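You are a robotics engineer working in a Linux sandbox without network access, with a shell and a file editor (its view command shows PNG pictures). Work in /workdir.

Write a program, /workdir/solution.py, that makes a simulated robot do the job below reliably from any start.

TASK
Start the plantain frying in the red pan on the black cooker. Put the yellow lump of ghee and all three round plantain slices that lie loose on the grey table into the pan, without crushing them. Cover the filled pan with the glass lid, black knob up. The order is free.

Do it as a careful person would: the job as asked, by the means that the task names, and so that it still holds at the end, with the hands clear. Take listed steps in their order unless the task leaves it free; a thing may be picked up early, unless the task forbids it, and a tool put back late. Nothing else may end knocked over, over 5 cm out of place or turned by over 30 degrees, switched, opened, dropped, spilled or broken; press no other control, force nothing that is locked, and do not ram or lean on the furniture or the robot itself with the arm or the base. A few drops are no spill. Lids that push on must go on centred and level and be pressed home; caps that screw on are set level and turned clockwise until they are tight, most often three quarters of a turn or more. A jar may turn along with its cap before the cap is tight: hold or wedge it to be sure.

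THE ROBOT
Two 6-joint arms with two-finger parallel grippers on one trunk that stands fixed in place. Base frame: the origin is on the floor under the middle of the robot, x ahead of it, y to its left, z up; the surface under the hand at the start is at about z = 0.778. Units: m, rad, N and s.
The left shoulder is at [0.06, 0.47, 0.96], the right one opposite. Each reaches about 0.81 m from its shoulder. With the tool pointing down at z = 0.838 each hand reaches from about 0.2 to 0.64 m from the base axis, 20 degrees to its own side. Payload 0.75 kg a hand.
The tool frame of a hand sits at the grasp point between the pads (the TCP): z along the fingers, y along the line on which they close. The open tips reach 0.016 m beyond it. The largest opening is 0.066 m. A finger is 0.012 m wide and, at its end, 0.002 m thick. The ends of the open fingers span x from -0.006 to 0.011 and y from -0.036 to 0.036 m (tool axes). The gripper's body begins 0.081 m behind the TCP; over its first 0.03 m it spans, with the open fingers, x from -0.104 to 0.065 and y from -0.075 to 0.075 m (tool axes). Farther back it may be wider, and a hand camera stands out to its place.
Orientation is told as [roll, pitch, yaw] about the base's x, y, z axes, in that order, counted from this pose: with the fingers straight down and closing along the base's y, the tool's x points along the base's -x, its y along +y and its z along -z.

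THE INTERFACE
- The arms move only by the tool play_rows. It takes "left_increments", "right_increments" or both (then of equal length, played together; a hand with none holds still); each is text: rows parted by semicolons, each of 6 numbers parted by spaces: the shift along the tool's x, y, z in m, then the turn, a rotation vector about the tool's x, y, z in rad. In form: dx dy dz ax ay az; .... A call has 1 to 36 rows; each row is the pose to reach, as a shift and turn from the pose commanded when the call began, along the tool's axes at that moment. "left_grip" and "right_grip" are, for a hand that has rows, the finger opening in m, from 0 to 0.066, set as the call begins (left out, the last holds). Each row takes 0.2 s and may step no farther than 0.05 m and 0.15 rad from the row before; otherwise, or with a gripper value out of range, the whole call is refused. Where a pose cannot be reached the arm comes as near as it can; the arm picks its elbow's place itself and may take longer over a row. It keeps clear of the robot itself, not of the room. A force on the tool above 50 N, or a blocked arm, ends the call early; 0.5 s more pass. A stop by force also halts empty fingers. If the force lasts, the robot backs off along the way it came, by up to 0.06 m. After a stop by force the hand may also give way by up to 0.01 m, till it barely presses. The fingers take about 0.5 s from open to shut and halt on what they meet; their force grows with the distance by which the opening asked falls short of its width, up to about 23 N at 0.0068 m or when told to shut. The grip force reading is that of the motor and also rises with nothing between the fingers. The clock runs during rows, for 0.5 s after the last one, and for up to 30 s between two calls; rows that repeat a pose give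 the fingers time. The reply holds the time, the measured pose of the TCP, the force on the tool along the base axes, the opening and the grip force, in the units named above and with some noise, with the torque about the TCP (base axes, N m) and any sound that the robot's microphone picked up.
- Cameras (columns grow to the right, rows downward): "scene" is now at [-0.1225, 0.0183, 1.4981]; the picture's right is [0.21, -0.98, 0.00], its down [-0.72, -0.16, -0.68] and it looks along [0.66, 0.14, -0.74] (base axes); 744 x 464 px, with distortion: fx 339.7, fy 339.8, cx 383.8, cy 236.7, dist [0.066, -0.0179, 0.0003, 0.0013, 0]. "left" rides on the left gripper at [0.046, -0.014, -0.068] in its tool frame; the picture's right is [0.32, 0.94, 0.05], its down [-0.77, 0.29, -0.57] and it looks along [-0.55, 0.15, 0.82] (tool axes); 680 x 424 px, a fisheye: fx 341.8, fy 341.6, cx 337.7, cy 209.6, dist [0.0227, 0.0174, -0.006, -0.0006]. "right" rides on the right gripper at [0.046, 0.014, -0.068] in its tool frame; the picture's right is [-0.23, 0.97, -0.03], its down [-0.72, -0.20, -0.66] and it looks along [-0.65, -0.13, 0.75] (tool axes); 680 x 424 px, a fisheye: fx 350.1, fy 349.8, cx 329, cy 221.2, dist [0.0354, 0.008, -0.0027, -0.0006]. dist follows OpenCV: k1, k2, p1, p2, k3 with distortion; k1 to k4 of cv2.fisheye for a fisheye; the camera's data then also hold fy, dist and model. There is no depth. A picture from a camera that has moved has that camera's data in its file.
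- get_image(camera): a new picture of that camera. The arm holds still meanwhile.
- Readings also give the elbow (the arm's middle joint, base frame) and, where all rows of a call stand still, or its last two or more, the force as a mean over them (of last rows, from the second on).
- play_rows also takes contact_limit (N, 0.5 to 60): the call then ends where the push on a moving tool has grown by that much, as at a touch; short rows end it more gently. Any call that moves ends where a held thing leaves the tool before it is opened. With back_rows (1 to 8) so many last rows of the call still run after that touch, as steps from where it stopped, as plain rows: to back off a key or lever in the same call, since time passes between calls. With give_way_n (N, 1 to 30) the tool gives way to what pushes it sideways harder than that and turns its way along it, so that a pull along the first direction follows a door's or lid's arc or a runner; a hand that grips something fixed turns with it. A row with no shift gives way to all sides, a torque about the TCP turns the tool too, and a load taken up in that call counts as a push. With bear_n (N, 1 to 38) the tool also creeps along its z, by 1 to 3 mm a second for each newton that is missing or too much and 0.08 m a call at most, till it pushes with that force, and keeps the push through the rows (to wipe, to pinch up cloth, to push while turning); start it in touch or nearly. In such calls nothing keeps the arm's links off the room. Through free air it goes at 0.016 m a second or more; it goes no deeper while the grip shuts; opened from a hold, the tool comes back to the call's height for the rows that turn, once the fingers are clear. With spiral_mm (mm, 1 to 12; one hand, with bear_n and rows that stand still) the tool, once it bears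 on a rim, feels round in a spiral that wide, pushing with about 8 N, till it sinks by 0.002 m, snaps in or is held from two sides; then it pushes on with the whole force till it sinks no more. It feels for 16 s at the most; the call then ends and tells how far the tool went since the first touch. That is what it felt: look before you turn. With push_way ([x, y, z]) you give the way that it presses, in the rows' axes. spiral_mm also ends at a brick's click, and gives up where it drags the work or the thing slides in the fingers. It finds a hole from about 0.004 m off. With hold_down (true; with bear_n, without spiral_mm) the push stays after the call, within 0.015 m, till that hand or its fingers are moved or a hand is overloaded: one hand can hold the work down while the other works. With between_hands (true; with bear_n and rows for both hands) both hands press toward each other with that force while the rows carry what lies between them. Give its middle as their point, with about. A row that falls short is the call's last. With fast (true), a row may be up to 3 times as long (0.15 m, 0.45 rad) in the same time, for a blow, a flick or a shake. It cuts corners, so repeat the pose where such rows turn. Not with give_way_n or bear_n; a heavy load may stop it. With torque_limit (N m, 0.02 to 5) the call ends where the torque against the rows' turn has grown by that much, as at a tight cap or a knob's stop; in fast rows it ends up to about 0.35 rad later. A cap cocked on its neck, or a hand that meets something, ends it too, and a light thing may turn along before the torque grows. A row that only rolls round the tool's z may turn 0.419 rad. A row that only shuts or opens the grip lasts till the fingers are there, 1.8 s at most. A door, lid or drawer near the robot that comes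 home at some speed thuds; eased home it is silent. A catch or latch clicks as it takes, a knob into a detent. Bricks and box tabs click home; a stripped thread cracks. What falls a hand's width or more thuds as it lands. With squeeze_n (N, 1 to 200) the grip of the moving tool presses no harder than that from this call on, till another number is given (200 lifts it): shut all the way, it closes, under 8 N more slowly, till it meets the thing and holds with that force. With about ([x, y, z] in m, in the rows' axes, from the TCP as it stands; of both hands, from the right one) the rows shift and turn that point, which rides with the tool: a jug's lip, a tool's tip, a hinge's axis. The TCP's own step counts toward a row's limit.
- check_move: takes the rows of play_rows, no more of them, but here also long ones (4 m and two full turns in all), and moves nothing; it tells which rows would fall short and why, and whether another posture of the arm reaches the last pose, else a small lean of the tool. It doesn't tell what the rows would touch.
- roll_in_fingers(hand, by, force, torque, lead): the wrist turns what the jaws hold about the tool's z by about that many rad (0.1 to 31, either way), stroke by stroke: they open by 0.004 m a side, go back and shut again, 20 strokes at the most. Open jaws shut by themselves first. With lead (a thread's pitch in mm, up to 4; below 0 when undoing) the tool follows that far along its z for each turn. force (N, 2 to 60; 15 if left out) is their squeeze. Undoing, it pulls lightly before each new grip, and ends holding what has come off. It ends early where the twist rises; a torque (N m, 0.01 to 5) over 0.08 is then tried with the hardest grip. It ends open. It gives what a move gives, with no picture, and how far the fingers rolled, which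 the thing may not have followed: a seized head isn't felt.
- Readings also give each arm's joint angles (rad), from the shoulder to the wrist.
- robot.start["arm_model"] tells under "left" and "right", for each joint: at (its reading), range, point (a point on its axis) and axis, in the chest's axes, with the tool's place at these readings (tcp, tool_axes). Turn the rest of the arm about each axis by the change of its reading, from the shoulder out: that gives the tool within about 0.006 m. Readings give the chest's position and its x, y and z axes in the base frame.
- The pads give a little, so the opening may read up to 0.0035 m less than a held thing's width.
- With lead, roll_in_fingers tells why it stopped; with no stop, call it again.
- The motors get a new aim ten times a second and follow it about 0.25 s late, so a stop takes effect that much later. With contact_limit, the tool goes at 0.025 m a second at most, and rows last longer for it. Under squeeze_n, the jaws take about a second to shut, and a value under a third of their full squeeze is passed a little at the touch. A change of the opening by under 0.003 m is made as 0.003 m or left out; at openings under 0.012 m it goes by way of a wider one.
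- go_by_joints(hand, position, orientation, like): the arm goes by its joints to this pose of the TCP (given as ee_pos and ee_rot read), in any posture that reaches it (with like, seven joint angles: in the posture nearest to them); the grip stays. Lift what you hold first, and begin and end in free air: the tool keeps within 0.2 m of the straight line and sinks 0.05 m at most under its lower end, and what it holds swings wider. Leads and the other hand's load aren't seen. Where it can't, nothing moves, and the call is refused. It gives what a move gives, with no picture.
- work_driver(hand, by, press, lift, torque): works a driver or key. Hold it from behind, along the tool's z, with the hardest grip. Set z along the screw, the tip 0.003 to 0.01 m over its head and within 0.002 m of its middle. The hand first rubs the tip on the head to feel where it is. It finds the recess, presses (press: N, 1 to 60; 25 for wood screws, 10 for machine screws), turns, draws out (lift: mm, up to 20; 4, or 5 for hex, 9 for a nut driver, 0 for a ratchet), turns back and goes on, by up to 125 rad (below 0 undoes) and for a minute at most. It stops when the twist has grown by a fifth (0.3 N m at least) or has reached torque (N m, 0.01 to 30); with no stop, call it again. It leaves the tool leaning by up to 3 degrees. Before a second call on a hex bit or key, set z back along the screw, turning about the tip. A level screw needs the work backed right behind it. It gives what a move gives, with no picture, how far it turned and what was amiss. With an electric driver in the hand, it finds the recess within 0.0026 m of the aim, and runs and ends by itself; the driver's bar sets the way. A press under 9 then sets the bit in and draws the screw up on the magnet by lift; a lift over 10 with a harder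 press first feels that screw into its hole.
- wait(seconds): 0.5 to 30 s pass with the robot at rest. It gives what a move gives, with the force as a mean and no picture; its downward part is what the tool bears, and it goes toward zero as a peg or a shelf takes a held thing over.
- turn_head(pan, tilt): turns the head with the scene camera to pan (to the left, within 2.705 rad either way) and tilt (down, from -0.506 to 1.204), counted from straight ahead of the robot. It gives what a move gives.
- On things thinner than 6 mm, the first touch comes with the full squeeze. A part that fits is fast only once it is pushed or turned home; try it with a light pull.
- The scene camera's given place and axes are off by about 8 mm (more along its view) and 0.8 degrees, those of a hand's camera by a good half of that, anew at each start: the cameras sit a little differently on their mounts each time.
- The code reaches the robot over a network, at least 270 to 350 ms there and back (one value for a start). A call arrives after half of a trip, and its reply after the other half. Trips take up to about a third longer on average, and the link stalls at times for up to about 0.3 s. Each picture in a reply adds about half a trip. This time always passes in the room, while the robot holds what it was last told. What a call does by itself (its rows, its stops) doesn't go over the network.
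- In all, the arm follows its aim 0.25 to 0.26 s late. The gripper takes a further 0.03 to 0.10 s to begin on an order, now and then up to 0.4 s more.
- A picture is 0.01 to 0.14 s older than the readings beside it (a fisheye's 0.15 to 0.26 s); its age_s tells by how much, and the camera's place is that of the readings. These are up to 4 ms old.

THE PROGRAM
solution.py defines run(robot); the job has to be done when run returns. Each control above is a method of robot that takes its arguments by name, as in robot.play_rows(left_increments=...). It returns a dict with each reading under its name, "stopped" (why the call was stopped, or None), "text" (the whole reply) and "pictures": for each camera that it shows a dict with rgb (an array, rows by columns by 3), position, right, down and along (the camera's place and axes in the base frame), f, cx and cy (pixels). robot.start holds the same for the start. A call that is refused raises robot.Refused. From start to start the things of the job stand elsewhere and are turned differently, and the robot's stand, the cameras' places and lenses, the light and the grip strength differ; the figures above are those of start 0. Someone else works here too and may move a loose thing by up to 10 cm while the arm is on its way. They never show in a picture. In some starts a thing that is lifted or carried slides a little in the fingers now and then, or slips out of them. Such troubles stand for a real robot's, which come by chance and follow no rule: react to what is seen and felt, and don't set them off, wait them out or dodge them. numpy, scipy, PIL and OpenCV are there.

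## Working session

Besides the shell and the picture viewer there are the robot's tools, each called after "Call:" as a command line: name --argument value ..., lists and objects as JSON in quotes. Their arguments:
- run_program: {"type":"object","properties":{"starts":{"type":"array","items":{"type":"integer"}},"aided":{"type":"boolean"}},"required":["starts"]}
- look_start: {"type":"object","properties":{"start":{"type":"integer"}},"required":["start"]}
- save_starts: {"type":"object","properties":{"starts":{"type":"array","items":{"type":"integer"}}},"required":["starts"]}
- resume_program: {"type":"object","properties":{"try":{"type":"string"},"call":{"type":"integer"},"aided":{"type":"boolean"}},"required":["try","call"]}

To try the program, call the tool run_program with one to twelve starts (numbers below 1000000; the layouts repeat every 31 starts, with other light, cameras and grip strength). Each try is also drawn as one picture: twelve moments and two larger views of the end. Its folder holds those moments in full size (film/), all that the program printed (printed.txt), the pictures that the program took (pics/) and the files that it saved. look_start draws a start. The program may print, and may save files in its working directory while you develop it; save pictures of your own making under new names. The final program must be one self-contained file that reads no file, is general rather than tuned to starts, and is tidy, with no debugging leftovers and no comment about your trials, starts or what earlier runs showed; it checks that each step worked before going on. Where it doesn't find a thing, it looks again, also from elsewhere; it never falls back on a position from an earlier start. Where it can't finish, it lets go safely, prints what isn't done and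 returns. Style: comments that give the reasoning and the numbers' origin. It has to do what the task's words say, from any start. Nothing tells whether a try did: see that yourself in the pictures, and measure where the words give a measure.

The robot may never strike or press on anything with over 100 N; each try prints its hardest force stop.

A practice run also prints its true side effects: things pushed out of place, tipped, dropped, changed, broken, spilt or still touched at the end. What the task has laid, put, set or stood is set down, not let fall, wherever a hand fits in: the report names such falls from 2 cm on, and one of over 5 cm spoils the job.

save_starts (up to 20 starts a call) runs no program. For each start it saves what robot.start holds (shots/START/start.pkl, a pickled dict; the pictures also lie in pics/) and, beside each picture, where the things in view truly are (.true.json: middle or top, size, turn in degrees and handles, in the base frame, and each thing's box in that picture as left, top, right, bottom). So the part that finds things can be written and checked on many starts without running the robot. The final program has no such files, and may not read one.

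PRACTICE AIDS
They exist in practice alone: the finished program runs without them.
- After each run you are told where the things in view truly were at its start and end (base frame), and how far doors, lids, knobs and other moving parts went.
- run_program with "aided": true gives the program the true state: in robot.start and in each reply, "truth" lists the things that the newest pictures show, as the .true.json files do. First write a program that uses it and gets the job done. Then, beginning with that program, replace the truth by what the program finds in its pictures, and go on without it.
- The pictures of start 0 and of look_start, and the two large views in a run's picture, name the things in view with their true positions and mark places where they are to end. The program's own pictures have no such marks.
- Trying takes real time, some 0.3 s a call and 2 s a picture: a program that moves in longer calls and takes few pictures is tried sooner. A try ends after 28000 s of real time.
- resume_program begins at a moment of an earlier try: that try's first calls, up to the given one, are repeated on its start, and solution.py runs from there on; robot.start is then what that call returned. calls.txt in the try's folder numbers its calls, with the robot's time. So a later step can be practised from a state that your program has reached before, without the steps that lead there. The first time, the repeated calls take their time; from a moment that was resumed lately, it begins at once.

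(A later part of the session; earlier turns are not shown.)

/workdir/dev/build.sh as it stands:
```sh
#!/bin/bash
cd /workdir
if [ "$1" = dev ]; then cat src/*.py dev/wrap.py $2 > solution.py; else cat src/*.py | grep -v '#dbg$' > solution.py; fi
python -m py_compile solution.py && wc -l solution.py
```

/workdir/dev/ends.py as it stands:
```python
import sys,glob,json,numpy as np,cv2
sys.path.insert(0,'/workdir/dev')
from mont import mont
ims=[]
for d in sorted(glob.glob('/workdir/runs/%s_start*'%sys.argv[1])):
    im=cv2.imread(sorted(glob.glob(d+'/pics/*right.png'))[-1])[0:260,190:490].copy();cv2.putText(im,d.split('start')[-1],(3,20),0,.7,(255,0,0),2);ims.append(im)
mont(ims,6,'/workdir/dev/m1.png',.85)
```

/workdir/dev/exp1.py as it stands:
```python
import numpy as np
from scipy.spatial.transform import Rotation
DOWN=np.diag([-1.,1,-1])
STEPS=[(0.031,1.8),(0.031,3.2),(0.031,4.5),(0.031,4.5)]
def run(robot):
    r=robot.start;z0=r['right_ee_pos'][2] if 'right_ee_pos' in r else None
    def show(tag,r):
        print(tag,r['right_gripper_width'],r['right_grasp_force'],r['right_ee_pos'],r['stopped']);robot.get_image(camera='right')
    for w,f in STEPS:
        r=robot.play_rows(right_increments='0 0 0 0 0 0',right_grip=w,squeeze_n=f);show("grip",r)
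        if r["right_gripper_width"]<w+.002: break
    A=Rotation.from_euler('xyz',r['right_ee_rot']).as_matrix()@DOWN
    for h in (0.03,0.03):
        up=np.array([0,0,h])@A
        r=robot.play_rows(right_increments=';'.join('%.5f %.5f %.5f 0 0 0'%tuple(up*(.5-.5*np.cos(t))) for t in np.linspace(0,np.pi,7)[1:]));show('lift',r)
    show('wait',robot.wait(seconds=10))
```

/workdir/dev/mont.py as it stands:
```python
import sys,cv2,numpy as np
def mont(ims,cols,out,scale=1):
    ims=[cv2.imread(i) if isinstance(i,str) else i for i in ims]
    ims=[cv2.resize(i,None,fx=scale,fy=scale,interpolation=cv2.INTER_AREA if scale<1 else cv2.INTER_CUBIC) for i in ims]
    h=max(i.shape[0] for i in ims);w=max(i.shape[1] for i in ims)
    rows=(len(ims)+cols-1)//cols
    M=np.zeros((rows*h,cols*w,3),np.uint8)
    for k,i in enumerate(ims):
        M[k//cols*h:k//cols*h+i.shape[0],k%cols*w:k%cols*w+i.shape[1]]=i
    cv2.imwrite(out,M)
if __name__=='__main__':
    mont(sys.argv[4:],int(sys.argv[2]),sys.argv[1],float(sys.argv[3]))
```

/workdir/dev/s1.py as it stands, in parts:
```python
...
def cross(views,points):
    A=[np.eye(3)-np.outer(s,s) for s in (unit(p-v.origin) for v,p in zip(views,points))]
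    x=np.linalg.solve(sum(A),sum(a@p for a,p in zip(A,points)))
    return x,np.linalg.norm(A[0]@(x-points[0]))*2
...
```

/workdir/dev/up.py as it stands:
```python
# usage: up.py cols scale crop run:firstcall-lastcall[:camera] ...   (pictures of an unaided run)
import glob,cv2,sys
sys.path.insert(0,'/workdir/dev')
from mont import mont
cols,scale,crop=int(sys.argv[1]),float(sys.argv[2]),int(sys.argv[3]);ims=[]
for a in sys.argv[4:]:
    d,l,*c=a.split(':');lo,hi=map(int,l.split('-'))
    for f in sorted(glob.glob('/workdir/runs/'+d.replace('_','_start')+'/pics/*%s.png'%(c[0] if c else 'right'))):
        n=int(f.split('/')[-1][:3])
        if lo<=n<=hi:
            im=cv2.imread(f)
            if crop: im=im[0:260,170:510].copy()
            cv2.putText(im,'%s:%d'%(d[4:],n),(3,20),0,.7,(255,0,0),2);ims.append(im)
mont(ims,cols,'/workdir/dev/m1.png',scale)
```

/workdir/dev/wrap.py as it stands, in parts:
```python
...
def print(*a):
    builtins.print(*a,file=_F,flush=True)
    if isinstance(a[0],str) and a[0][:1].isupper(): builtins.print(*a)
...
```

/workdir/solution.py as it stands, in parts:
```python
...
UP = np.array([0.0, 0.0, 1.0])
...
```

Call:
run_program --starts '[692697,330773,727481,142857,972765,920377,328930,75849,275738,382658,698396,654563]'

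```text
start 692697: the program ran to its end; ended at 390 s after 258 calls; force stops 0; side effects: none; picture: runs/040_start692697/film.png
truly, at the start (base frame, m): ghee lump middle [0.621, -0.127, 0.795]; red kadai pan middle [0.383, 0.035, 0.892], turned -33.0 degrees; plantain slice middle [0.625, -0.207, 0.792]; plantain slice middle [0.606, -0.279, 0.793]; plantain slice middle [0.68, -0.162, 0.792]; glass pan lid middle [0.342, 0.489, 0.817], turned 108.0 degrees; lock key middle [0.297, -0.139, 0.846], slid to -0.0 (shut 0.0, open 0.001); timer key middle [0.322, -0.138, 0.846], slid to -0.0 (shut 0.0, open 0.001); down key middle [0.345, -0.137, 0.846], slid to -0.0 (shut 0.0, open 0.001); up key middle [0.459, -0.131, 0.846], slid to -0.0 (shut 0.0, open 0.001); induction cooker middle [0.39, 0.021, 0.817], turned 3.0 degrees; menu key middle [0.483, -0.13, 0.846], slid to -0.0 (shut 0.0, open 0.001); power key middle [0.509, -0.129, 0.846], slid to -0.0 (shut 0.0, open 0.001); induction cooker cord middle [0.368, 0.478, 0.812]
truly, at the end (base frame, m): red kadai pan middle [0.383, 0.035, 0.892], turned -33.0 degrees; glass pan lid middle [0.381, 0.034, 0.939], turned 18.0 degrees; induction cooker cord middle [0.367, 0.479, 0.812]
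truly, parts that move: lock key slides from 0 (shut) to 1 (open) mm: -0 at the start, -0 to -0 on the way, -0 at the end; timer key slides from 0 (shut) to 1 (open) mm: -0 at the start, -0 to -0 on the way, -0 at the end; down key slides from 0 (shut) to 1 (open) mm: -0 at the start, -0 to -0 on the way, -0 at the end; up key slides from 0 (shut) to 1 (open) mm: -0 at the start, -0 to -0 on the way, -0 at the end; menu key slides from 0 (shut) to 1 (open) mm: -0 at the start, -0 to -0 on the way, -0 at the end; power key slides from 0 (shut) to 1 (open) mm: -0 at the start, -0 to -0 on the way, -0 at the end; socket switch turns from -8 (shut) to 8 (open) degrees: 8 at the start, 8 to 8 on the way, 8 at the end
Looking again: the right arm halted: stopped in row 1 (right hand): the held thing left the tool; the commanded pose is now the measured one.
Looking again: the right arm halted: stopped in row 1 (right hand): the held thing left the tool; the commanded pose is now the measured one.
Looking again: a piece of food has slipped away.
Looking again: the right arm halted: stopped in row 4 (right hand): the held thing left the tool; the commanded pose is now the measured one.
Looking again: the left arm halted: stopped in row 5 (left hand): the held thing left the tool; the commanded pose is now the measured one.

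start 330773: the program ran to its end; ended at 312 s after 207 calls; force stops 0; side effects: none; picture: runs/040_start330773/film.png
truly, at the start (base frame, m): ghee lump middle [0.671, -0.109, 0.784]; red kadai pan middle [0.456, 0.024, 0.881], turned -179.0 degrees; plantain slice middle [0.662, -0.189, 0.78]; plantain slice middle [0.632, -0.257, 0.782]; plantain slice middle [0.723, -0.154, 0.781]; glass pan lid middle [0.51, 0.547, 0.806], turned 55.0 degrees; lock key middle [0.35, -0.069, 0.835], slid to -0.0 (shut 0.0, open 0.001); timer key middle [0.374, -0.072, 0.835], slid to -0.0 (shut 0.0, open 0.001); down key middle [0.397, -0.075, 0.835], slid to -0.0 (shut 0.0, open 0.001); induction cooker middle [0.467, 0.074, 0.805], turned -6.0 degrees
truly, at the end (base frame, m): red kadai pan middle [0.456, 0.024, 0.881], turned -179.0 degrees; glass pan lid middle [0.458, 0.024, 0.928], turned -43.0 degrees
truly, parts that move: lock key slides from 0 (shut) to 1 (open) mm: -0 at the start, -0 to -0 on the way, -0 at the end; timer key slides from 0 (shut) to 1 (open) mm: -0 at the start, -0 to -0 on the way, -0 at the end; down key slides from 0 (shut) to 1 (open) mm: -0 at the start, -0 to -0 on the way, -0 at the end; up key slides from 0 (shut) to 1 (open) mm: -0 at the start, -0 to -0 on the way, -0 at the end; menu key slides from 0 (shut) to 1 (open) mm: -0 at the start, -0 to -0 on the way, -0 at the end; power key slides from 0 (shut) to 1 (open) mm: -0 at the start, -0 to -0 on the way, -0 at the end; socket switch turns from -8 (shut) to 8 (open) degrees: 8 at the start, 8 to 8 on the way, 8 at the end

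start 727481: the program ran to its end; ended at 311 s after 196 calls; force stops 0; side effects: none; picture: runs/040_start727481/film.png
truly, at the start (base frame, m): ghee lump middle [0.648, -0.18, 0.785]; red kadai pan middle [0.404, 0.034, 0.882], turned 96.0 degrees; plantain slice middle [0.651, -0.26, 0.781]; plantain slice middle [0.63, -0.331, 0.783]; plantain slice middle [0.706, -0.217, 0.781]; glass pan lid middle [0.427, 0.484, 0.806], turned 172.0 degrees; lock key middle [0.324, -0.184, 0.835], slid to -0.0 (shut 0.0, open 0.001); timer key middle [0.349, -0.184, 0.835], slid to -0.0 (shut 0.0, open 0.001); down key middle [0.372, -0.183, 0.835], slid to -0.0 (shut 0.0, open 0.001); induction cooker middle [0.421, -0.026, 0.806], turned 1.0 degrees
truly, at the end (base frame, m): red kadai pan middle [0.404, 0.034, 0.882], turned 96.0 degrees; glass pan lid middle [0.404, 0.035, 0.928], turned 91.0 degrees; induction cooker cord middle [0.432, 0.438, 0.802]; socket switch middle [0.379, 0.789, 0.966], turned to 8.0 degrees (shut -8.0, open 8.0); induction cooker plug middle [0.453, 0.789, 0.966], turned 1.0 degrees
truly, parts that move: lock key slides from 0 (shut) to 1 (open) mm: -0 at the start, -0 to -0 on the way, -0 at the end; timer key slides from 0 (shut) to 1 (open) mm: -0 at the start, -0 to -0 on the way, -0 at the end; down key slides from 0 (shut) to 1 (open) mm: -0 at the start, -0 to -0 on the way, -0 at the end; socket switch turns from -8 (shut) to 8 (open) degrees: 8 at the start, 8 to 8 on the way, 8 at the end; up key slides from 0 (shut) to 1 (open) mm: -0 at the start, -0 to -0 on the way, -0 at the end; menu key slides from 0 (shut) to 1 (open) mm: -0 at the start, -0 to -0 on the way, -0 at the end; power key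 slides from 0 (shut) to 1 (open) mm: -0 at the start, -0 to -0 on the way, -0 at the end; kitchen scale tare button slides from 0 (shut) to 2 (open) mm: -0 at the start, -0 to -0 on the way, -0 at the end
Looking again: the right arm halted: stopped in row 1 (right hand): the held thing left the tool; the commanded pose is now the measured one.

start 142857: the program ran to its end; ended at 331 s after 207 calls; force stops 0; side effects: none; picture: runs/040_start142857/film.png
truly, at the start (base frame, m): ghee lump middle [0.636, -0.146, 0.787]; red kadai pan middle [0.426, 0.047, 0.884], turned 83.0 degrees; plantain slice middle [0.638, -0.226, 0.783]; plantain slice middle [0.617, -0.297, 0.785]; plantain slice middle [0.694, -0.183, 0.783]; glass pan lid middle [0.422, 0.528, 0.809], turned -99.0 degrees; lock key middle [0.312, -0.149, 0.837], slid to -0.0 (shut 0.0, open 0.001); timer key middle [0.337, -0.148, 0.837], slid to -0.0 (shut 0.0, open 0.001); down key middle [0.36, -0.148, 0.837], slid to -0.0 (shut 0.0, open 0.001); induction cooker middle [0.41, 0.009, 0.808], turned 1.0 degrees; up key middle [0.474, -0.146, 0.837], slid to -0.0 (shut 0.0, open 0.001); menu key middle [0.498, -0.145, 0.837], slid to -0.0 (shut 0.0, open 0.001)
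truly, at the end (base frame, m): red kadai pan middle [0.426, 0.047, 0.884], turned 83.0 degrees; glass pan lid middle [0.427, 0.047, 0.93], turned 168.0 degrees; induction cooker cord middle [0.424, 0.477, 0.804]
truly, parts that move: lock key slides from 0 (shut) to 1 (open) mm: -0 at the start, -0 to -0 on the way, -0 at the end; timer key slides from 0 (shut) to 1 (open) mm: -0 at the start, -0 to -0 on the way, -0 at the end; down key slides from 0 (shut) to 1 (open) mm: -0 at the start, -0 to -0 on the way, -0 at the end; up key slides from 0 (shut) to 1 (open) mm: -0 at the start, -0 to -0 on the way, -0 at the end; menu key slides from 0 (shut) to 1 (open) mm: -0 at the start, -0 to -0 on the way, -0 at the end; power key slides from 0 (shut) to 1 (open) mm: -0 at the start, -0 to -0 on the way, -0 at the end; socket switch turns from -8 (shut) to 8 (open) degrees: 8 at the start, 8 to 8 on the way, 8 at the end; kitchen scale tare button slides from 0 (shut) to 2 (open) mm: -0 at the start, -0 to -0 on the way, -0 at the end
Looking again: the right arm halted: stopped in row 6 (right hand): the held thing left the tool; the commanded pose is now the measured one.

start 972765: the program ran to its end; ended at 502 s after 310 calls; force stops 0; side effects: none; picture: runs/040_start972765/film.png
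truly, at the start (base frame, m): ghee lump middle [0.656, -0.071, 0.782]; red kadai pan middle [0.427, 0.022, 0.879], turned -144.0 degrees; plantain slice middle [0.665, -0.15, 0.778]; plantain slice middle [0.65, -0.223, 0.78]; plantain slice middle [0.717, -0.103, 0.778]; glass pan lid middle [0.435, 0.533, 0.804], turned 174.0 degrees; lock key middle [0.334, -0.099, 0.832], slid to -0.0 (shut 0.0, open 0.001); timer key middle [0.358, -0.097, 0.832], slid to -0.0 (shut 0.0, open 0.001); down key middle [0.381, -0.094, 0.832], slid to -0.0 (shut 0.0, open 0.001); induction cooker middle [0.419, 0.066, 0.803], turned 6.0 degrees
truly, at the end (base frame, m): red kadai pan middle [0.427, 0.022, 0.879], turned -144.0 degrees; glass pan lid middle [0.428, 0.024, 0.925], turned 72.0 degrees; induction cooker cord middle [0.436, 0.524, 0.799]
truly, parts that move: lock key slides from 0 (shut) to 1 (open) mm: -0 at the start, -0 to -0 on the way, -0 at the end; timer key slides from 0 (shut) to 1 (open) mm: -0 at the start, -0 to -0 on the way, -0 at the end; down key slides from 0 (shut) to 1 (open) mm: -0 at the start, -0 to -0 on the way, -0 at the end; up key slides from 0 (shut) to 1 (open) mm: -0 at the start, -0 to -0 on the way, -0 at the end; menu key slides from 0 (shut) to 1 (open) mm: -0 at the start, -0 to -0 on the way, -0 at the end; power key slides from 0 (shut) to 1 (open) mm: -0 at the start, -0 to -0 on the way, -0 at the end; socket switch turns from -8 (shut) to 8 (open) degrees: 8 at the start, 8 to 8 on the way, 8 at the end; kitchen scale tare button slides from 0 (shut) to 2 (open) mm: -0 at the start, -0 to -0 on the way, -0 at the end
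Looking again: the fingers missed a piece of food.
Looking again: the right arm halted: stopped in row 6 (right hand): the held thing left the tool; the commanded pose is now the measured one.
Looking again: the fingers missed a piece of food.

start 920377: the program ran to its end; ended at 333 s after 207 calls; force stops 0; side effects: none; picture: runs/040_start920377/film.png
truly, at the start (base frame, m): ghee lump middle [0.682, -0.206, 0.79]; red kadai pan middle [0.507, -0.007, 0.887], turned 74.0 degrees; plantain slice middle [0.679, -0.286, 0.786]; plantain slice middle [0.653, -0.356, 0.788]; plantain slice middle [0.737, -0.247, 0.787]; glass pan lid middle [0.518, 0.372, 0.812], turned 174.0 degrees; lock key middle [0.359, -0.187, 0.84], slid to -0.0 (shut 0.0, open 0.001); timer key middle [0.384, -0.188, 0.84], slid to -0.0 (shut 0.0, open 0.001); down key middle [0.407, -0.189, 0.84], slid to -0.0 (shut 0.0, open 0.001); induction cooker middle [0.467, -0.036, 0.811], turned -3.0 degrees; up key middle [0.521, -0.195, 0.84], slid to -0.0 (shut 0.0, open 0.001)
truly, at the end (base frame, m): red kadai pan middle [0.507, -0.007, 0.887], turned 74.0 degrees; glass pan lid middle [0.508, -0.007, 0.933], turned 86.0 degrees; socket switch middle [0.485, 0.779, 0.971], turned to 8.0 degrees (shut -8.0, open 8.0); lock key middle [0.359, -0.187, 0.84], slid to -0.0 (shut 0.0, open 0.001); timer key middle [0.384, -0.188, 0.84], slid to -0.0 (shut 0.0, open 0.001)
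truly, parts that move: lock key slides from 0 (shut) to 1 (open) mm: -0 at the start, -0 to -0 on the way, -0 at the end; timer key slides from 0 (shut) to 1 (open) mm: -0 at the start, -0 to -0 on the way, -0 at the end; down key slides from 0 (shut) to 1 (open) mm: -0 at the start, -0 to -0 on the way, -0 at the end; up key slides from 0 (shut) to 1 (open) mm: -0 at the start, -0 to -0 on the way, -0 at the end; socket switch turns from -8 (shut) to 8 (open) degrees: 8 at the start, 8 to 8 on the way, 8 at the end; menu key slides from 0 (shut) to 1 (open) mm: -0 at the start, -0 to -0 on the way, -0 at the end; power key slides from 0 (shut) to 1 (open) mm: -0 at the start, -0 to -0 on the way, -0 at the end

start 328930: the program ran to its end; ended at 488 s after 305 calls; force stops 0; side effects: none; picture: runs/040_start328930/film.png
truly, at the start (base frame, m): ghee lump middle [0.638, -0.29, 0.79]; red kadai pan middle [0.419, -0.092, 0.887], turned -81.0 degrees; plantain slice middle [0.632, -0.369, 0.787]; plantain slice middle [0.604, -0.438, 0.788]; plantain slice middle [0.692, -0.333, 0.787]; glass pan lid middle [0.46, 0.24, 0.812], turned -3.0 degrees; lock key middle [0.316, -0.259, 0.841], slid to -0.0 (shut 0.0, open 0.001); timer key middle [0.341, -0.261, 0.841], slid to -0.0 (shut 0.0, open 0.001); down key middle [0.363, -0.263, 0.841], slid to -0.0 (shut 0.0, open 0.001); socket switch middle [0.476, 0.702, 0.972], turned to 8.0 degrees (shut -8.0, open 8.0); induction cooker middle [0.429, -0.112, 0.812], turned -5.0 degrees; induction cooker plug middle [0.55, 0.694, 0.972], turned -5.0 degrees; induction cooker cord middle [0.511, 0.327, 0.806]
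truly, at the end (base frame, m): red kadai pan middle [0.419, -0.092, 0.887], turned -81.0 degrees; glass pan lid middle [0.418, -0.093, 0.934], turned 22.0 degrees; socket switch middle [0.476, 0.702, 0.972], turned to 8.0 degrees (shut -8.0, open 8.0); timer key middle [0.341, -0.261, 0.841], slid to -0.0 (shut 0.0, open 0.001); lock key middle [0.316, -0.259, 0.841], slid to -0.0 (shut 0.0, open 0.001); down key middle [0.363, -0.263, 0.841], slid to -0.0 (shut 0.0, open 0.001); induction cooker plug middle [0.55, 0.694, 0.972], turned -5.0 degrees; up key middle [0.477, -0.273, 0.841], slid to -0.0 (shut 0.0, open 0.001); menu key middle [0.501, -0.275, 0.841], slid to -0.0 (shut 0.0, open 0.001)
truly, parts that move: lock key slides from 0 (shut) to 1 (open) mm: -0 at the start, -0 to -0 on the way, -0 at the end; timer key slides from 0 (shut) to 1 (open) mm: -0 at the start, -0 to -0 on the way, -0 at the end; down key slides from 0 (shut) to 1 (open) mm: -0 at the start, -0 to -0 on the way, -0 at the end; socket switch turns from -8 (shut) to 8 (open) degrees: 8 at the start, 8 to 8 on the way, 8 at the end; up key slides from 0 (shut) to 1 (open) mm: -0 at the start, -0 to -0 on the way, -0 at the end; menu key slides from 0 (shut) to 1 (open) mm: -0 at the start, -0 to -0 on the way, -0 at the end; power key slides from 0 (shut) to 1 (open) mm: -0 at the start, -0 to -0 on the way, -0 at the end
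Looking again: the right arm halted: stopped in row 6 (right hand): the held thing left the tool; the commanded pose is now the measured one.
Looking again: the right arm halted: stopped in row 1 (right hand): the held thing left the tool; the commanded pose is now the measured one.
Looking again: the fingers missed a piece of food.
Looking again: no more food is seen.
Looking again: no more food is seen.
Looking again: no more food is seen.
Not done: 1 of the 4 pieces were not seen in the pan.

start 75849: the program ran to its end; ended at 318 s after 203 calls; force stops 0; side effects: none; picture: runs/040_start75849/film.png
truly, at the start (base frame, m): ghee lump middle [0.672, -0.19, 0.787]; red kadai pan middle [0.418, -0.021, 0.884], turned -67.0 degrees; plantain slice middle [0.679, -0.269, 0.784]; plantain slice middle [0.662, -0.342, 0.785]; plantain slice middle [0.732, -0.223, 0.784]; glass pan lid middle [0.383, 0.36, 0.809], turned 35.0 degrees; lock key middle [0.349, -0.211, 0.838], slid to -0.0 (shut 0.0, open 0.001); timer key middle [0.374, -0.209, 0.838], slid to -0.0 (shut 0.0, open 0.001); down key middle [0.397, -0.207, 0.838], slid to -0.0 (shut 0.0, open 0.001); induction cooker middle [0.437, -0.048, 0.809], turned 5.0 degrees
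truly, at the end (base frame, m): red kadai pan middle [0.418, -0.021, 0.884], turned -67.0 degrees; glass pan lid middle [0.418, -0.023, 0.931], turned 51.0 degrees; socket switch middle [0.352, 0.763, 0.969], turned to 8.0 degrees (shut -8.0, open 8.0); induction cooker plug middle [0.426, 0.767, 0.969], turned 5.0 degrees; induction cooker cord middle [0.428, 0.419, 0.8]; lock key middle [0.349, -0.211, 0.838], slid to -0.0 (shut 0.0, open 0.001)
truly, parts that move: lock key slides from 0 (shut) to 1 (open) mm: -0 at the start, -0 to -0 on the way, -0 at the end; timer key slides from 0 (shut) to 1 (open) mm: -0 at the start, -0 to -0 on the way, -0 at the end; down key slides from 0 (shut) to 1 (open) mm: -0 at the start, -0 to -0 on the way, -0 at the end; socket switch turns from -8 (shut) to 8 (open) degrees: 8 at the start, 8 to 8 on the way, 8 at the end; up key slides from 0 (shut) to 1 (open) mm: -0 at the start, -0 to -0 on the way, -0 at the end; menu key slides from 0 (shut) to 1 (open) mm: -0 at the start, -0 to -0 on the way, -0 at the end; power key slides from 0 (shut) to 1 (open) mm: -0 at the start, -0 to -0 on the way, -0 at the end
Looking again: the right arm halted: stopped in row 3 (right hand): the held thing left the tool; the commanded pose is now the measured one.

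start 275738: the program ran to its end; ended at 339 s after 223 calls; force stops 0; side effects: none; picture: runs/040_start275738/film.png
truly, at the start (base frame, m): ghee lump middle [0.623, -0.225, 0.797]; red kadai pan middle [0.419, -0.109, 0.894], turned 80.0 degrees; plantain slice middle [0.62, -0.305, 0.793]; plantain slice middle [0.595, -0.375, 0.795]; plantain slice middle [0.678, -0.265, 0.793]; glass pan lid middle [0.431, 0.336, 0.818], turned 127.0 degrees; timer key middle [0.324, -0.21, 0.847], slid to -0.0 (shut 0.0, open 0.001); down key middle [0.347, -0.211, 0.847], slid to -0.0 (shut 0.0, open 0.001); lock key middle [0.299, -0.209, 0.847], slid to -0.0 (shut 0.0, open 0.001); induction cooker cord middle [0.319, 0.416, 0.816]; socket switch middle [0.416, 0.759, 0.978], turned to 8.0 degrees (shut -8.0, open 8.0); induction cooker plug middle [0.49, 0.754, 0.978], turned -2.0 degrees; power key middle [0.511, -0.217, 0.847], slid to -0.0 (shut 0.0, open 0.001); induction cooker middle [0.406, -0.057, 0.818], turned -2.0 degrees
truly, at the end (base frame, m): red kadai pan middle [0.418, -0.11, 0.894], turned 81.0 degrees; glass pan lid middle [0.418, -0.109, 0.94], turned 148.0 degrees; induction cooker cord middle [0.319, 0.416, 0.816]; socket switch middle [0.416, 0.759, 0.978], turned to 8.0 degrees (shut -8.0, open 8.0); induction cooker plug middle [0.49, 0.754, 0.978], turned -2.0 degrees; timer key middle [0.324, -0.21, 0.847], slid to -0.0 (shut 0.0, open 0.001); down key middle [0.347, -0.211, 0.847], slid to -0.0 (shut 0.0, open 0.001); lock key middle [0.299, -0.209, 0.847], slid to -0.0 (shut 0.0, open 0.001)
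truly, parts that move: timer key slides from 0 (shut) to 1 (open) mm: -0 at the start, -0 to -0 on the way, -0 at the end; down key slides from 0 (shut) to 1 (open) mm: -0 at the start, -0 to -0 on the way, -0 at the end; lock key slides from 0 (shut) to 1 (open) mm: -0 at the start, -0 to -0 on the way, -0 at the end; socket switch turns from -8 (shut) to 8 (open) degrees: 8 at the start, 8 to 8 on the way, 8 at the end; power key slides from 0 (shut) to 1 (open) mm: -0 at the start, -0 to -0 on the way, -0 at the end; up key slides from 0 (shut) to 1 (open) mm: -0 at the start, -0 to -0 on the way, -0 at the end; menu key slides from 0 (shut) to 1 (open) mm: -0 at the start, -0 to -0 on the way, -0 at the end
Looking again: the right arm halted: stopped in row 2 (right hand): the held thing left the tool; the commanded pose is now the measured one.
Looking again: the right arm halted: stopped in row 2 (right hand): the held thing left the tool; the commanded pose is now the measured one.

start 382658: the program ran to its end; ended at 376 s after 248 calls; force stops 0; side effects: none; picture: runs/040_start382658/film.png
truly, at the start (base frame, m): ghee lump middle [0.636, -0.214, 0.796]; red kadai pan middle [0.465, -0.023, 0.893], turned 87.0 degrees; plantain slice middle [0.629, -0.294, 0.792]; plantain slice middle [0.6, -0.362, 0.794]; plantain slice middle [0.689, -0.258, 0.793]; glass pan lid middle [0.52, 0.452, 0.818], turned -5.0 degrees; lock key middle [0.315, -0.178, 0.847], slid to -0.0 (shut 0.0, open 0.001); timer key middle [0.339, -0.181, 0.847], slid to -0.0 (shut 0.0, open 0.001); down key middle [0.362, -0.183, 0.847], slid to -0.0 (shut 0.0, open 0.001); up key middle [0.476, -0.195, 0.847], slid to -0.0 (shut 0.0, open 0.001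); menu key middle [0.5, -0.197, 0.847], slid to -0.0 (shut 0.0, open 0.001); power key middle [0.526, -0.2, 0.847], slid to -0.0 (shut 0.0, open 0.001); induction cooker middle [0.431, -0.033, 0.817], turned -6.0 degrees
truly, at the end (base frame, m): red kadai pan middle [0.464, -0.022, 0.893], turned 87.0 degrees; glass pan lid middle [0.463, -0.023, 0.94], turned -107.0 degrees; socket switch middle [0.491, 0.78, 0.977], turned to 8.0 degrees (shut -8.0, open 8.0); timer key middle [0.339, -0.181, 0.847], slid to -0.0 (shut 0.0, open 0.001); down key middle [0.362, -0.183, 0.847], slid to -0.0 (shut 0.0, open 0.001); lock key middle [0.315, -0.178, 0.847], slid to -0.0 (shut 0.0, open 0.001)
truly, parts that move: lock key slides from 0 (shut) to 1 (open) mm: -0 at the start, -0 to -0 on the way, -0 at the end; timer key slides from 0 (shut) to 1 (open) mm: -0 at the start, -0 to -0 on the way, -0 at the end; down key slides from 0 (shut) to 1 (open) mm: -0 at the start, -0 to -0 on the way, -0 at the end; up key slides from 0 (shut) to 1 (open) mm: -0 at the start, -0 to -0 on the way, -0 at the end; menu key slides from 0 (shut) to 1 (open) mm: -0 at the start, -0 to -0 on the way, -0 at the end; power key slides from 0 (shut) to 1 (open) mm: -0 at the start, -0 to -0 on the way, -0 at the end; socket switch turns from -8 (shut) to 8 (open) degrees: 8 at the start, 8 to 8 on the way, 8 at the end; kitchen scale tare button slides from 0 (shut) to 2 (open) mm: -0 at the start, -0 to -0 on the way, -0 at the end
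Looking again: the right arm halted: stopped in row 6 (right hand): the held thing left the tool; the commanded pose is now the measured one.
Looking again: the fingers missed a piece of food.

start 698396: the program ran to its end; ended at 345 s after 221 calls; force stops 0; side effects: none; picture: runs/040_start698396/film.png
truly, at the start (base frame, m): ghee lump middle [0.677, -0.171, 0.794]; red kadai pan middle [0.468, 0.015, 0.891], turned 115.0 degrees; plantain slice middle [0.684, -0.251, 0.791]; plantain slice middle [0.668, -0.323, 0.792]; plantain slice middle [0.737, -0.205, 0.791]; glass pan lid middle [0.368, 0.433, 0.816], turned 68.0 degrees; lock key middle [0.354, -0.194, 0.845], slid to -0.0 (shut 0.0, open 0.001); timer key middle [0.379, -0.192, 0.845], slid to -0.0 (shut 0.0, open 0.001); down key middle [0.402, -0.19, 0.845], slid to -0.0 (shut 0.0, open 0.001); induction cooker middle [0.442, -0.031, 0.816], turned 5.0 degrees; up key middle [0.515, -0.181, 0.845], slid to -0.0 (shut 0.0, open 0.001); menu key middle [0.539, -0.179, 0.845], slid to -0.0 (shut 0.0, open 0.001); induction cooker cord middle [0.4, 0.426, 0.81]; power key middle [0.565, -0.177, 0.845], slid to -0.0 (shut 0.0, open 0.001)
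truly, at the end (base frame, m): red kadai pan middle [0.468, 0.015, 0.891], turned 115.0 degrees; glass pan lid middle [0.47, 0.014, 0.938], turned -27.0 degrees; induction cooker cord middle [0.4, 0.427, 0.81]; socket switch middle [0.354, 0.78, 0.976], turned to 8.0 degrees (shut -8.0, open 8.0); induction cooker plug middle [0.427, 0.785, 0.976], turned 5.0 degrees; lock key middle [0.354, -0.194, 0.845], slid to -0.0 (shut 0.0, open 0.001)
truly, parts that move: lock key slides from 0 (shut) to 1 (open) mm: -0 at the start, -0 to -0 on the way, -0 at the end; timer key slides from 0 (shut) to 1 (open) mm: -0 at the start, -0 to -0 on the way, -0 at the end; down key slides from 0 (shut) to 1 (open) mm: -0 at the start, -0 to -0 on the way, -0 at the end; up key slides from 0 (shut) to 1 (open) mm: -0 at the start, -0 to -0 on the way, -0 at the end; menu key slides from 0 (shut) to 1 (open) mm: -0 at the start, -0 to -0 on the way, -0 at the end; power key slides from 0 (shut) to 1 (open) mm: -0 at the start, -0 to -0 on the way, -0 at the end; socket switch turns from -8 (shut) to 8 (open) degrees: 8 at the start, 8 to 8 on the way, 8 at the end
Looking again: the right arm halted: stopped in row 4 (right hand): the held thing left the tool; the commanded pose is now the measured one.

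start 654563: the program ran to its end; ended at 332 s after 207 calls; force stops 0; side effects: none; picture: runs/040_start654563/film.png
truly, at the start (base frame, m): ghee lump middle [0.619, -0.216, 0.78]; red kadai pan middle [0.385, -0.057, 0.877], turned -85.0 degrees; plantain slice middle [0.616, -0.296, 0.776]; plantain slice middle [0.59, -0.366, 0.778]; plantain slice middle [0.674, -0.257, 0.776]; glass pan lid middle [0.363, 0.332, 0.802], turned -9.0 degrees; lock key middle [0.296, -0.197, 0.83], slid to -0.0 (shut 0.0, open 0.001); timer key middle [0.321, -0.198, 0.83], slid to -0.0 (shut 0.0, open 0.001); down key middle [0.344, -0.199, 0.83], slid to -0.0 (shut 0.0, open 0.001); induction cooker middle [0.404, -0.046, 0.801], turned -3.0 degrees; power key middle [0.507, -0.207, 0.83], slid to -0.0 (shut 0.0, open 0.001)
truly, at the end (base frame, m): red kadai pan middle [0.386, -0.058, 0.877], turned -84.0 degrees; glass pan lid middle [0.384, -0.057, 0.923], turned 11.0 degrees; socket switch middle [0.422, 0.77, 0.961], turned to 8.0 degrees (shut -8.0, open 8.0); induction cooker plug middle [0.495, 0.764, 0.961], turned -3.0 degrees; induction cooker cord middle [0.456, 0.429, 0.79]
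truly, parts that move: lock key slides from 0 (shut) to 1 (open) mm: -0 at the start, -0 to -0 on the way, -0 at the end; timer key slides from 0 (shut) to 1 (open) mm: -0 at the start, -0 to -0 on the way, -0 at the end; down key slides from 0 (shut) to 1 (open) mm: -0 at the start, -0 to -0 on the way, -0 at the end; power key slides from 0 (shut) to 1 (open) mm: -0 at the start, -0 to -0 on the way, -0 at the end; socket switch turns from -8 (shut) to 8 (open) degrees: 8 at the start, 8 to 8 on the way, 8 at the end; up key slides from 0 (shut) to 1 (open) mm: -0 at the start, -0 to -0 on the way, -0 at the end; menu key slides from 0 (shut) to 1 (open) mm: -0 at the start, -0 to -0 on the way, -0 at the end
```

```bash
cd /workdir
python dev/ends.py 040
```

```text
(no output)
```

View /workdir/dev/m1.png

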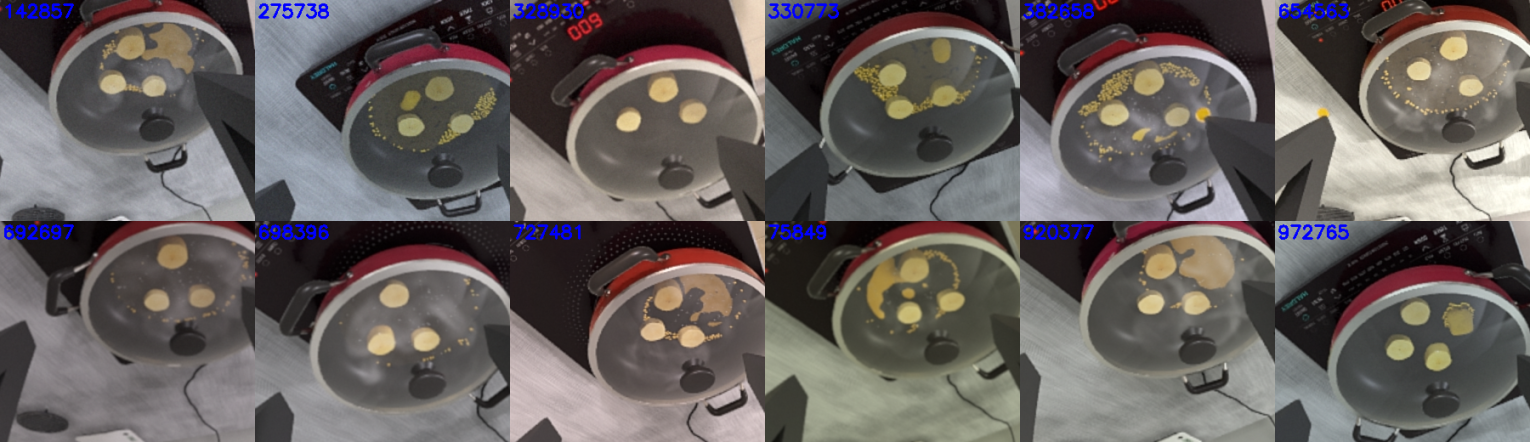

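```bash
cd /workdir; python dev/up.py 9 0.5 1 040_328930:140-260 040_382658:140-215
```

```text
(no output)
```

View /workdir/dev/m1.png

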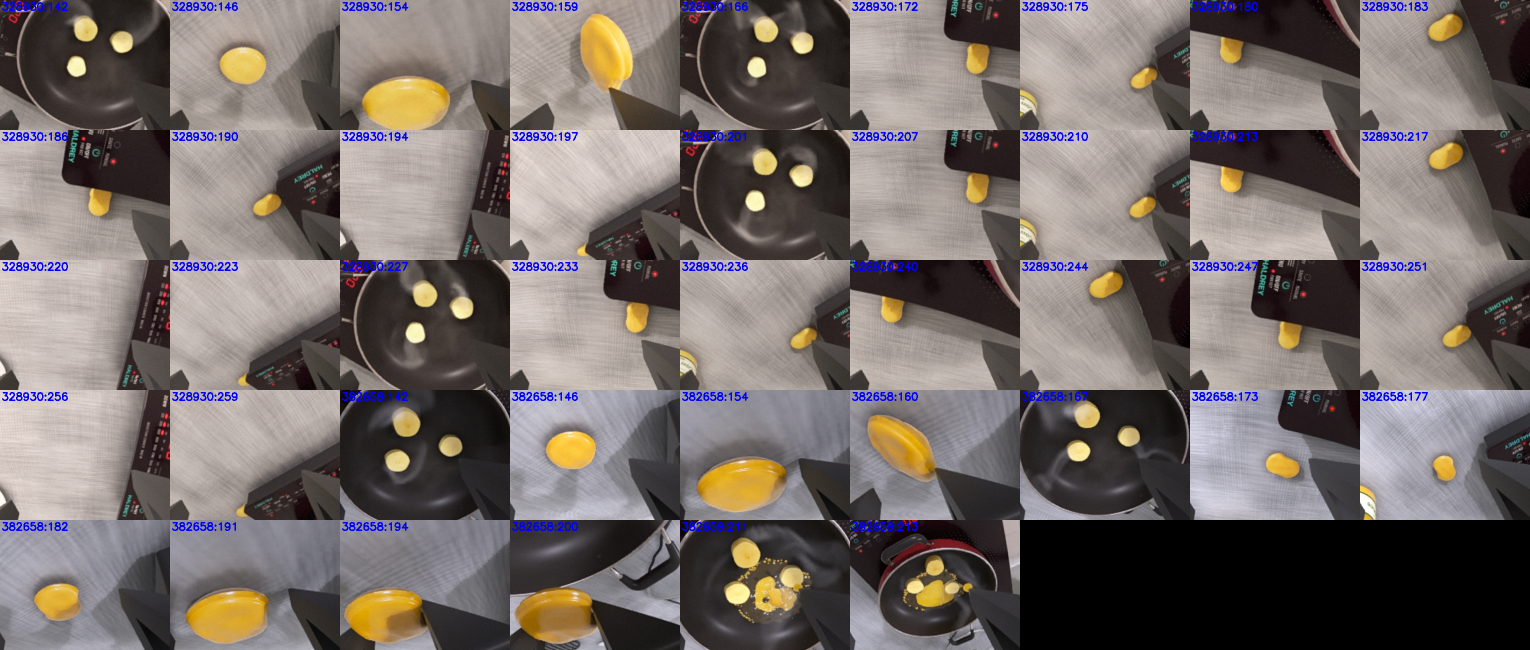

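```bash
cd /workdir; python - <<'E'
import glob,json,numpy as np
for s,pics in ((328930,(154,159)),(382658,(154,160,191))):
    d='runs/040_start%d'%s
    F=sorted(f for f in glob.glob(d+'/pics/*.png') if not f.split('/')[-1].startswith('000'))
    C=[l.split() for l in open(d+'/calls.txt')];G=[c for c in C if c[3]=='get_image']
    for f,g in zip(F,G):
        if int(f.split('/')[-1][:3]) in pics:
            j=json.load(open(f[:-3]+'json'));print(s,f[-13:-10],g[:2],[c[1] for c in C[int(g[0]):int(g[0])+6]],'lean %.2f z %.3f'%(np.radians(49.1)+np.arcsin(j['along'][2]/.9925),j['position'][2]))
E
sed -i 's/for h in (0.03,0.03):/for h in (0.012,0.012,0.012,0.02):/' dev/exp1.py && cp dev/exp1.py solution.py
```

```text
328930 154 ['129', '200.8'] ['204.8', '206.8', '208.9', '209.3', '210.7', '211.8'] lean 0.42 z 0.827
328930 159 ['133', '209.3'] ['210.7', '211.8', '214.1', '215.6', '218.5', '218.8'] lean 0.46 z 0.867
382658 154 ['129', '196.1'] ['202.2', '204.1', '205.7', '207.7', '208.1', '209.5'] lean 0.54 z 0.826
382658 160 ['134', '208.1'] ['209.5', '210.6', '212.8', '214.5', '217.2', '217.5'] lean 0.56 z 0.847
382658 191 ['162', '249.8'] ['253.9', '255.9', '256.3', '258.5', '260.4', '264.5'] lean 0.57 z 0.823
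```

Call:
resume_program --try "040_start328930" --call 129 --aided true

```text
start 328930: the program ran to its end; ended at 227 s after 12 calls; force stops 0; side effects: ghee is still touched; picture: runs/041_start328930/film.png
truly, at the start (base frame, m): ghee lump middle [0.638, -0.29, 0.79]; red kadai pan middle [0.419, -0.092, 0.887], turned -81.0 degrees; plantain slice middle [0.632, -0.369, 0.787]; plantain slice middle [0.604, -0.438, 0.788]; plantain slice middle [0.692, -0.333, 0.787]; glass pan lid middle [0.46, 0.24, 0.812], turned -3.0 degrees; lock key middle [0.316, -0.259, 0.841], slid to -0.0 (shut 0.0, open 0.001); timer key middle [0.341, -0.261, 0.841], slid to -0.0 (shut 0.0, open 0.001); down key middle [0.363, -0.263, 0.841], slid to -0.0 (shut 0.0, open 0.001); socket switch middle [0.476, 0.702, 0.972], turned to 8.0 degrees (shut -8.0, open 8.0); induction cooker middle [0.429, -0.112, 0.812], turned -5.0 degrees; induction cooker plug middle [0.55, 0.694, 0.972], turned -5.0 degrees; induction cooker cord middle [0.511, 0.327, 0.806]
truly, at the end (base frame, m): ghee lump middle [0.633, -0.29, 0.827]; red kadai pan middle [0.419, -0.092, 0.887], turned -81.0 degrees; plantain slice middle [0.378, -0.071, 0.851]; plantain slice middle [0.391, -0.134, 0.852]; plantain slice middle [0.457, -0.112, 0.851]; glass pan lid middle [0.46, 0.24, 0.812], turned -3.0 degrees; power key middle [0.527, -0.277, 0.841], slid to -0.0 (shut 0.0, open 0.001); ghee jar middle [0.816, -0.392, 0.827], turned -71.0 degrees; lid middle [0.816, -0.392, 0.869], turned -71.0 degrees; induction cooker middle [0.429, -0.112, 0.812], turned -5.0 degrees; down key middle [0.363, -0.263, 0.841], slid to -0.0 (shut 0.0, open 0.001); cashew bowl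 middle [0.784, -0.53, 0.802], turned -118.0 degrees; spoon rest middle [0.602, -0.579, 0.795], turned 171.0 degrees; timer key middle [0.341, -0.261, 0.841], slid to -0.0 (shut 0.0, open 0.001); lock key middle [0.316, -0.259, 0.841], slid to -0.0 (shut 0.0, open 0.001); yellow spoon middle [0.99, -0.256, 0.788], turned 76.0 degrees
truly, parts that move: lock key slides from 0 (shut) to 1 (open) mm: -0 at the start, -0 to -0 on the way, -0 at the end; timer key slides from 0 (shut) to 1 (open) mm: -0 at the start, -0 to -0 on the way, -0 at the end; down key slides from 0 (shut) to 1 (open) mm: -0 at the start, -0 to -0 on the way, -0 at the end; socket switch turns from -8 (shut) to 8 (open) degrees: 8 at the start, 8 to 8 on the way, 8 at the end; power key slides from 0 (shut) to 1 (open) mm: -0 at the start, -0 to -0 on the way, -0 at the end
grip 0.0298 0.7 [0.6367, -0.2878, 0.7961] stopped in row 1 (right hand): the held thing left the tool; the commanded pose is now the measured one
lift 0.0298 0.9 [0.6338, -0.2881, 0.7965] None
lift 0.0295 0.1 [0.6319, -0.2884, 0.8014] None
lift 0.0295 0.4 [0.6323, -0.2883, 0.8129] None
lift 0.0295 1.2 [0.6317, -0.2883, 0.8321] None
wait 0.0295 0.2 [0.6317, -0.2883, 0.8322] None
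```

```bash
cd /workdir && dev/build.sh; r=$(ls runs | grep 328930 | tail -1 | sed 's/start//'); echo $r; python dev/up.py 5 0.9 1 040_328930:154-159 $r:0-999
```

```text
1702 solution.py
041_328930
```

View /workdir/dev/m1.png

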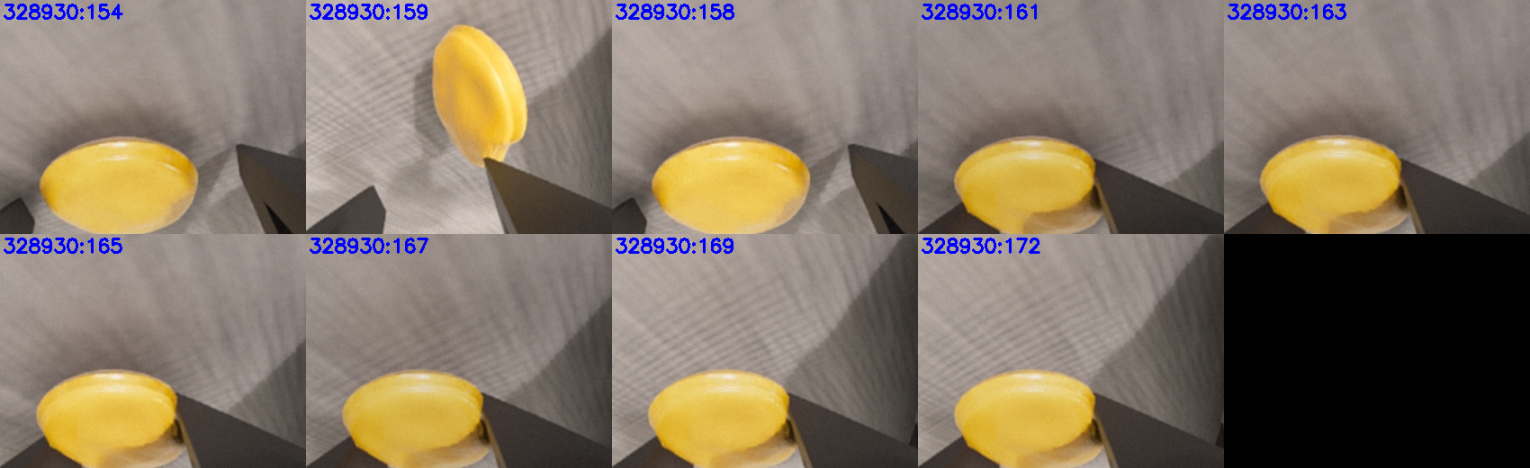

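```bash
cd /workdir; cat > dev/exp2.py <<'E'
import numpy as np,cv2
from scipy.spatial.transform import Rotation
DOWN=np.diag([-1.,1,-1]);UP=np.array([0,0,1.]);SH=np.array([.06,-.47,.96])
W=0.0315;PLAN=[('swing',.03,6),('swing',.03,6)]
def run(robot):
    def show(tag,r):
        print(tag,r['right_gripper_width'],r['right_grasp_force'],r['right_ee_pos'],r['right_ee_rot'],bool(r['stopped']))
    for f in (1.8,3.2,4.5,4.5):
        r=robot.play_rows(right_increments='0 0 0 0 0 0',right_grip=W,squeeze_n=f);show("grip",r)
        if r["right_gripper_width"]<W+.002: break
    for kind,h,n in PLAN:
        A=Rotation.from_euler('xyz',r['right_ee_rot']).as_matrix()@DOWN;p=np.array(r['right_ee_pos'])
        side=np.cross(p-.2*A[:,2]-SH,UP);side/=np.linalg.norm(side)
        if kind=='swing':
            v=side*h/np.hypot(*(p-SH)[:2]);w=np.r_[(SH+cv2.Rodrigues(v)[0]@(p-SH)-p)@A,v@A]
        elif kind=='side': w=np.r_[h*side@A,0,0,0]
        else: w=np.r_[h*UP@A,0,0,0]
        r=robot.play_rows(right_increments=';'.join(' '.join('%.5f'%x for x in w*(.5-.5*np.cos(t))) for t in np.linspace(0,np.pi,n+1)[1:]));show(kind,r);robot.get_image(camera='right')
E
cp dev/exp2.py solution.py
```

```text
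(no output)
```

Call:
resume_program --try "040_start328930" --call 129 --aided true

```text
start 328930: the program ran to its end; ended at 210 s after 5 calls; force stops 0; side effects: ghee is still touched; picture: runs/042_start328930/film.png
truly, at the start (base frame, m): ghee lump middle [0.638, -0.29, 0.79]; red kadai pan middle [0.419, -0.092, 0.887], turned -81.0 degrees; plantain slice middle [0.632, -0.369, 0.787]; plantain slice middle [0.604, -0.438, 0.788]; plantain slice middle [0.692, -0.333, 0.787]; glass pan lid middle [0.46, 0.24, 0.812], turned -3.0 degrees; lock key middle [0.316, -0.259, 0.841], slid to -0.0 (shut 0.0, open 0.001); timer key middle [0.341, -0.261, 0.841], slid to -0.0 (shut 0.0, open 0.001); down key middle [0.363, -0.263, 0.841], slid to -0.0 (shut 0.0, open 0.001); socket switch middle [0.476, 0.702, 0.972], turned to 8.0 degrees (shut -8.0, open 8.0); induction cooker middle [0.429, -0.112, 0.812], turned -5.0 degrees; induction cooker plug middle [0.55, 0.694, 0.972], turned -5.0 degrees; induction cooker cord middle [0.511, 0.327, 0.806]
truly, at the end (base frame, m): ghee lump middle [0.649, -0.288, 0.834]; red kadai pan middle [0.419, -0.092, 0.887], turned -81.0 degrees; plantain slice middle [0.378, -0.071, 0.851]; plantain slice middle [0.391, -0.134, 0.852]; plantain slice middle [0.457, -0.112, 0.851]; glass pan lid middle [0.46, 0.24, 0.812], turned -3.0 degrees; ghee jar middle [0.816, -0.392, 0.827], turned -71.0 degrees; lid middle [0.816, -0.392, 0.869], turned -71.0 degrees; cashew bowl middle [0.784, -0.53, 0.802], turned -118.0 degrees; induction cooker middle [0.429, -0.112, 0.812], turned -5.0 degrees; down key middle [0.363, -0.263, 0.841], slid to -0.0 (shut 0.0, open 0.001); spoon rest middle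 [0.602, -0.579, 0.795], turned 171.0 degrees; timer key middle [0.341, -0.261, 0.841], slid to -0.0 (shut 0.0, open 0.001); lock key middle [0.316, -0.259, 0.841], slid to -0.0 (shut 0.0, open 0.001); yellow spoon middle [0.99, -0.256, 0.788], turned 76.0 degrees; socket switch middle [0.476, 0.702, 0.972], turned to 8.0 degrees (shut -8.0, open 8.0)
truly, parts that move: lock key slides from 0 (shut) to 1 (open) mm: -0 at the start, -0 to -0 on the way, -0 at the end; timer key slides from 0 (shut) to 1 (open) mm: -0 at the start, -0 to -0 on the way, -0 at the end; down key slides from 0 (shut) to 1 (open) mm: -0 at the start, -0 to -0 on the way, -0 at the end; socket switch turns from -8 (shut) to 8 (open) degrees: 8 at the start, 8 to 8 on the way, 8 at the end
grip 0.0298 1.0 [0.6367, -0.2879, 0.796] [-0.001, -0.557, 1.384] True
swing 0.0298 0.6 [0.6394, -0.2876, 0.8071] [-0.021, -0.562, 1.395] False
swing 0.0298 0.8 [0.6461, -0.2862, 0.8393] [-0.082, -0.58, 1.428] False
```

```bash
cd /workdir && dev/build.sh; r=$(ls runs | grep 328930 | tail -1 | sed 's/start//'); echo $r; python dev/up.py 5 0.7 1 $r:0-999
```

```text
1702 solution.py
042_328930
```

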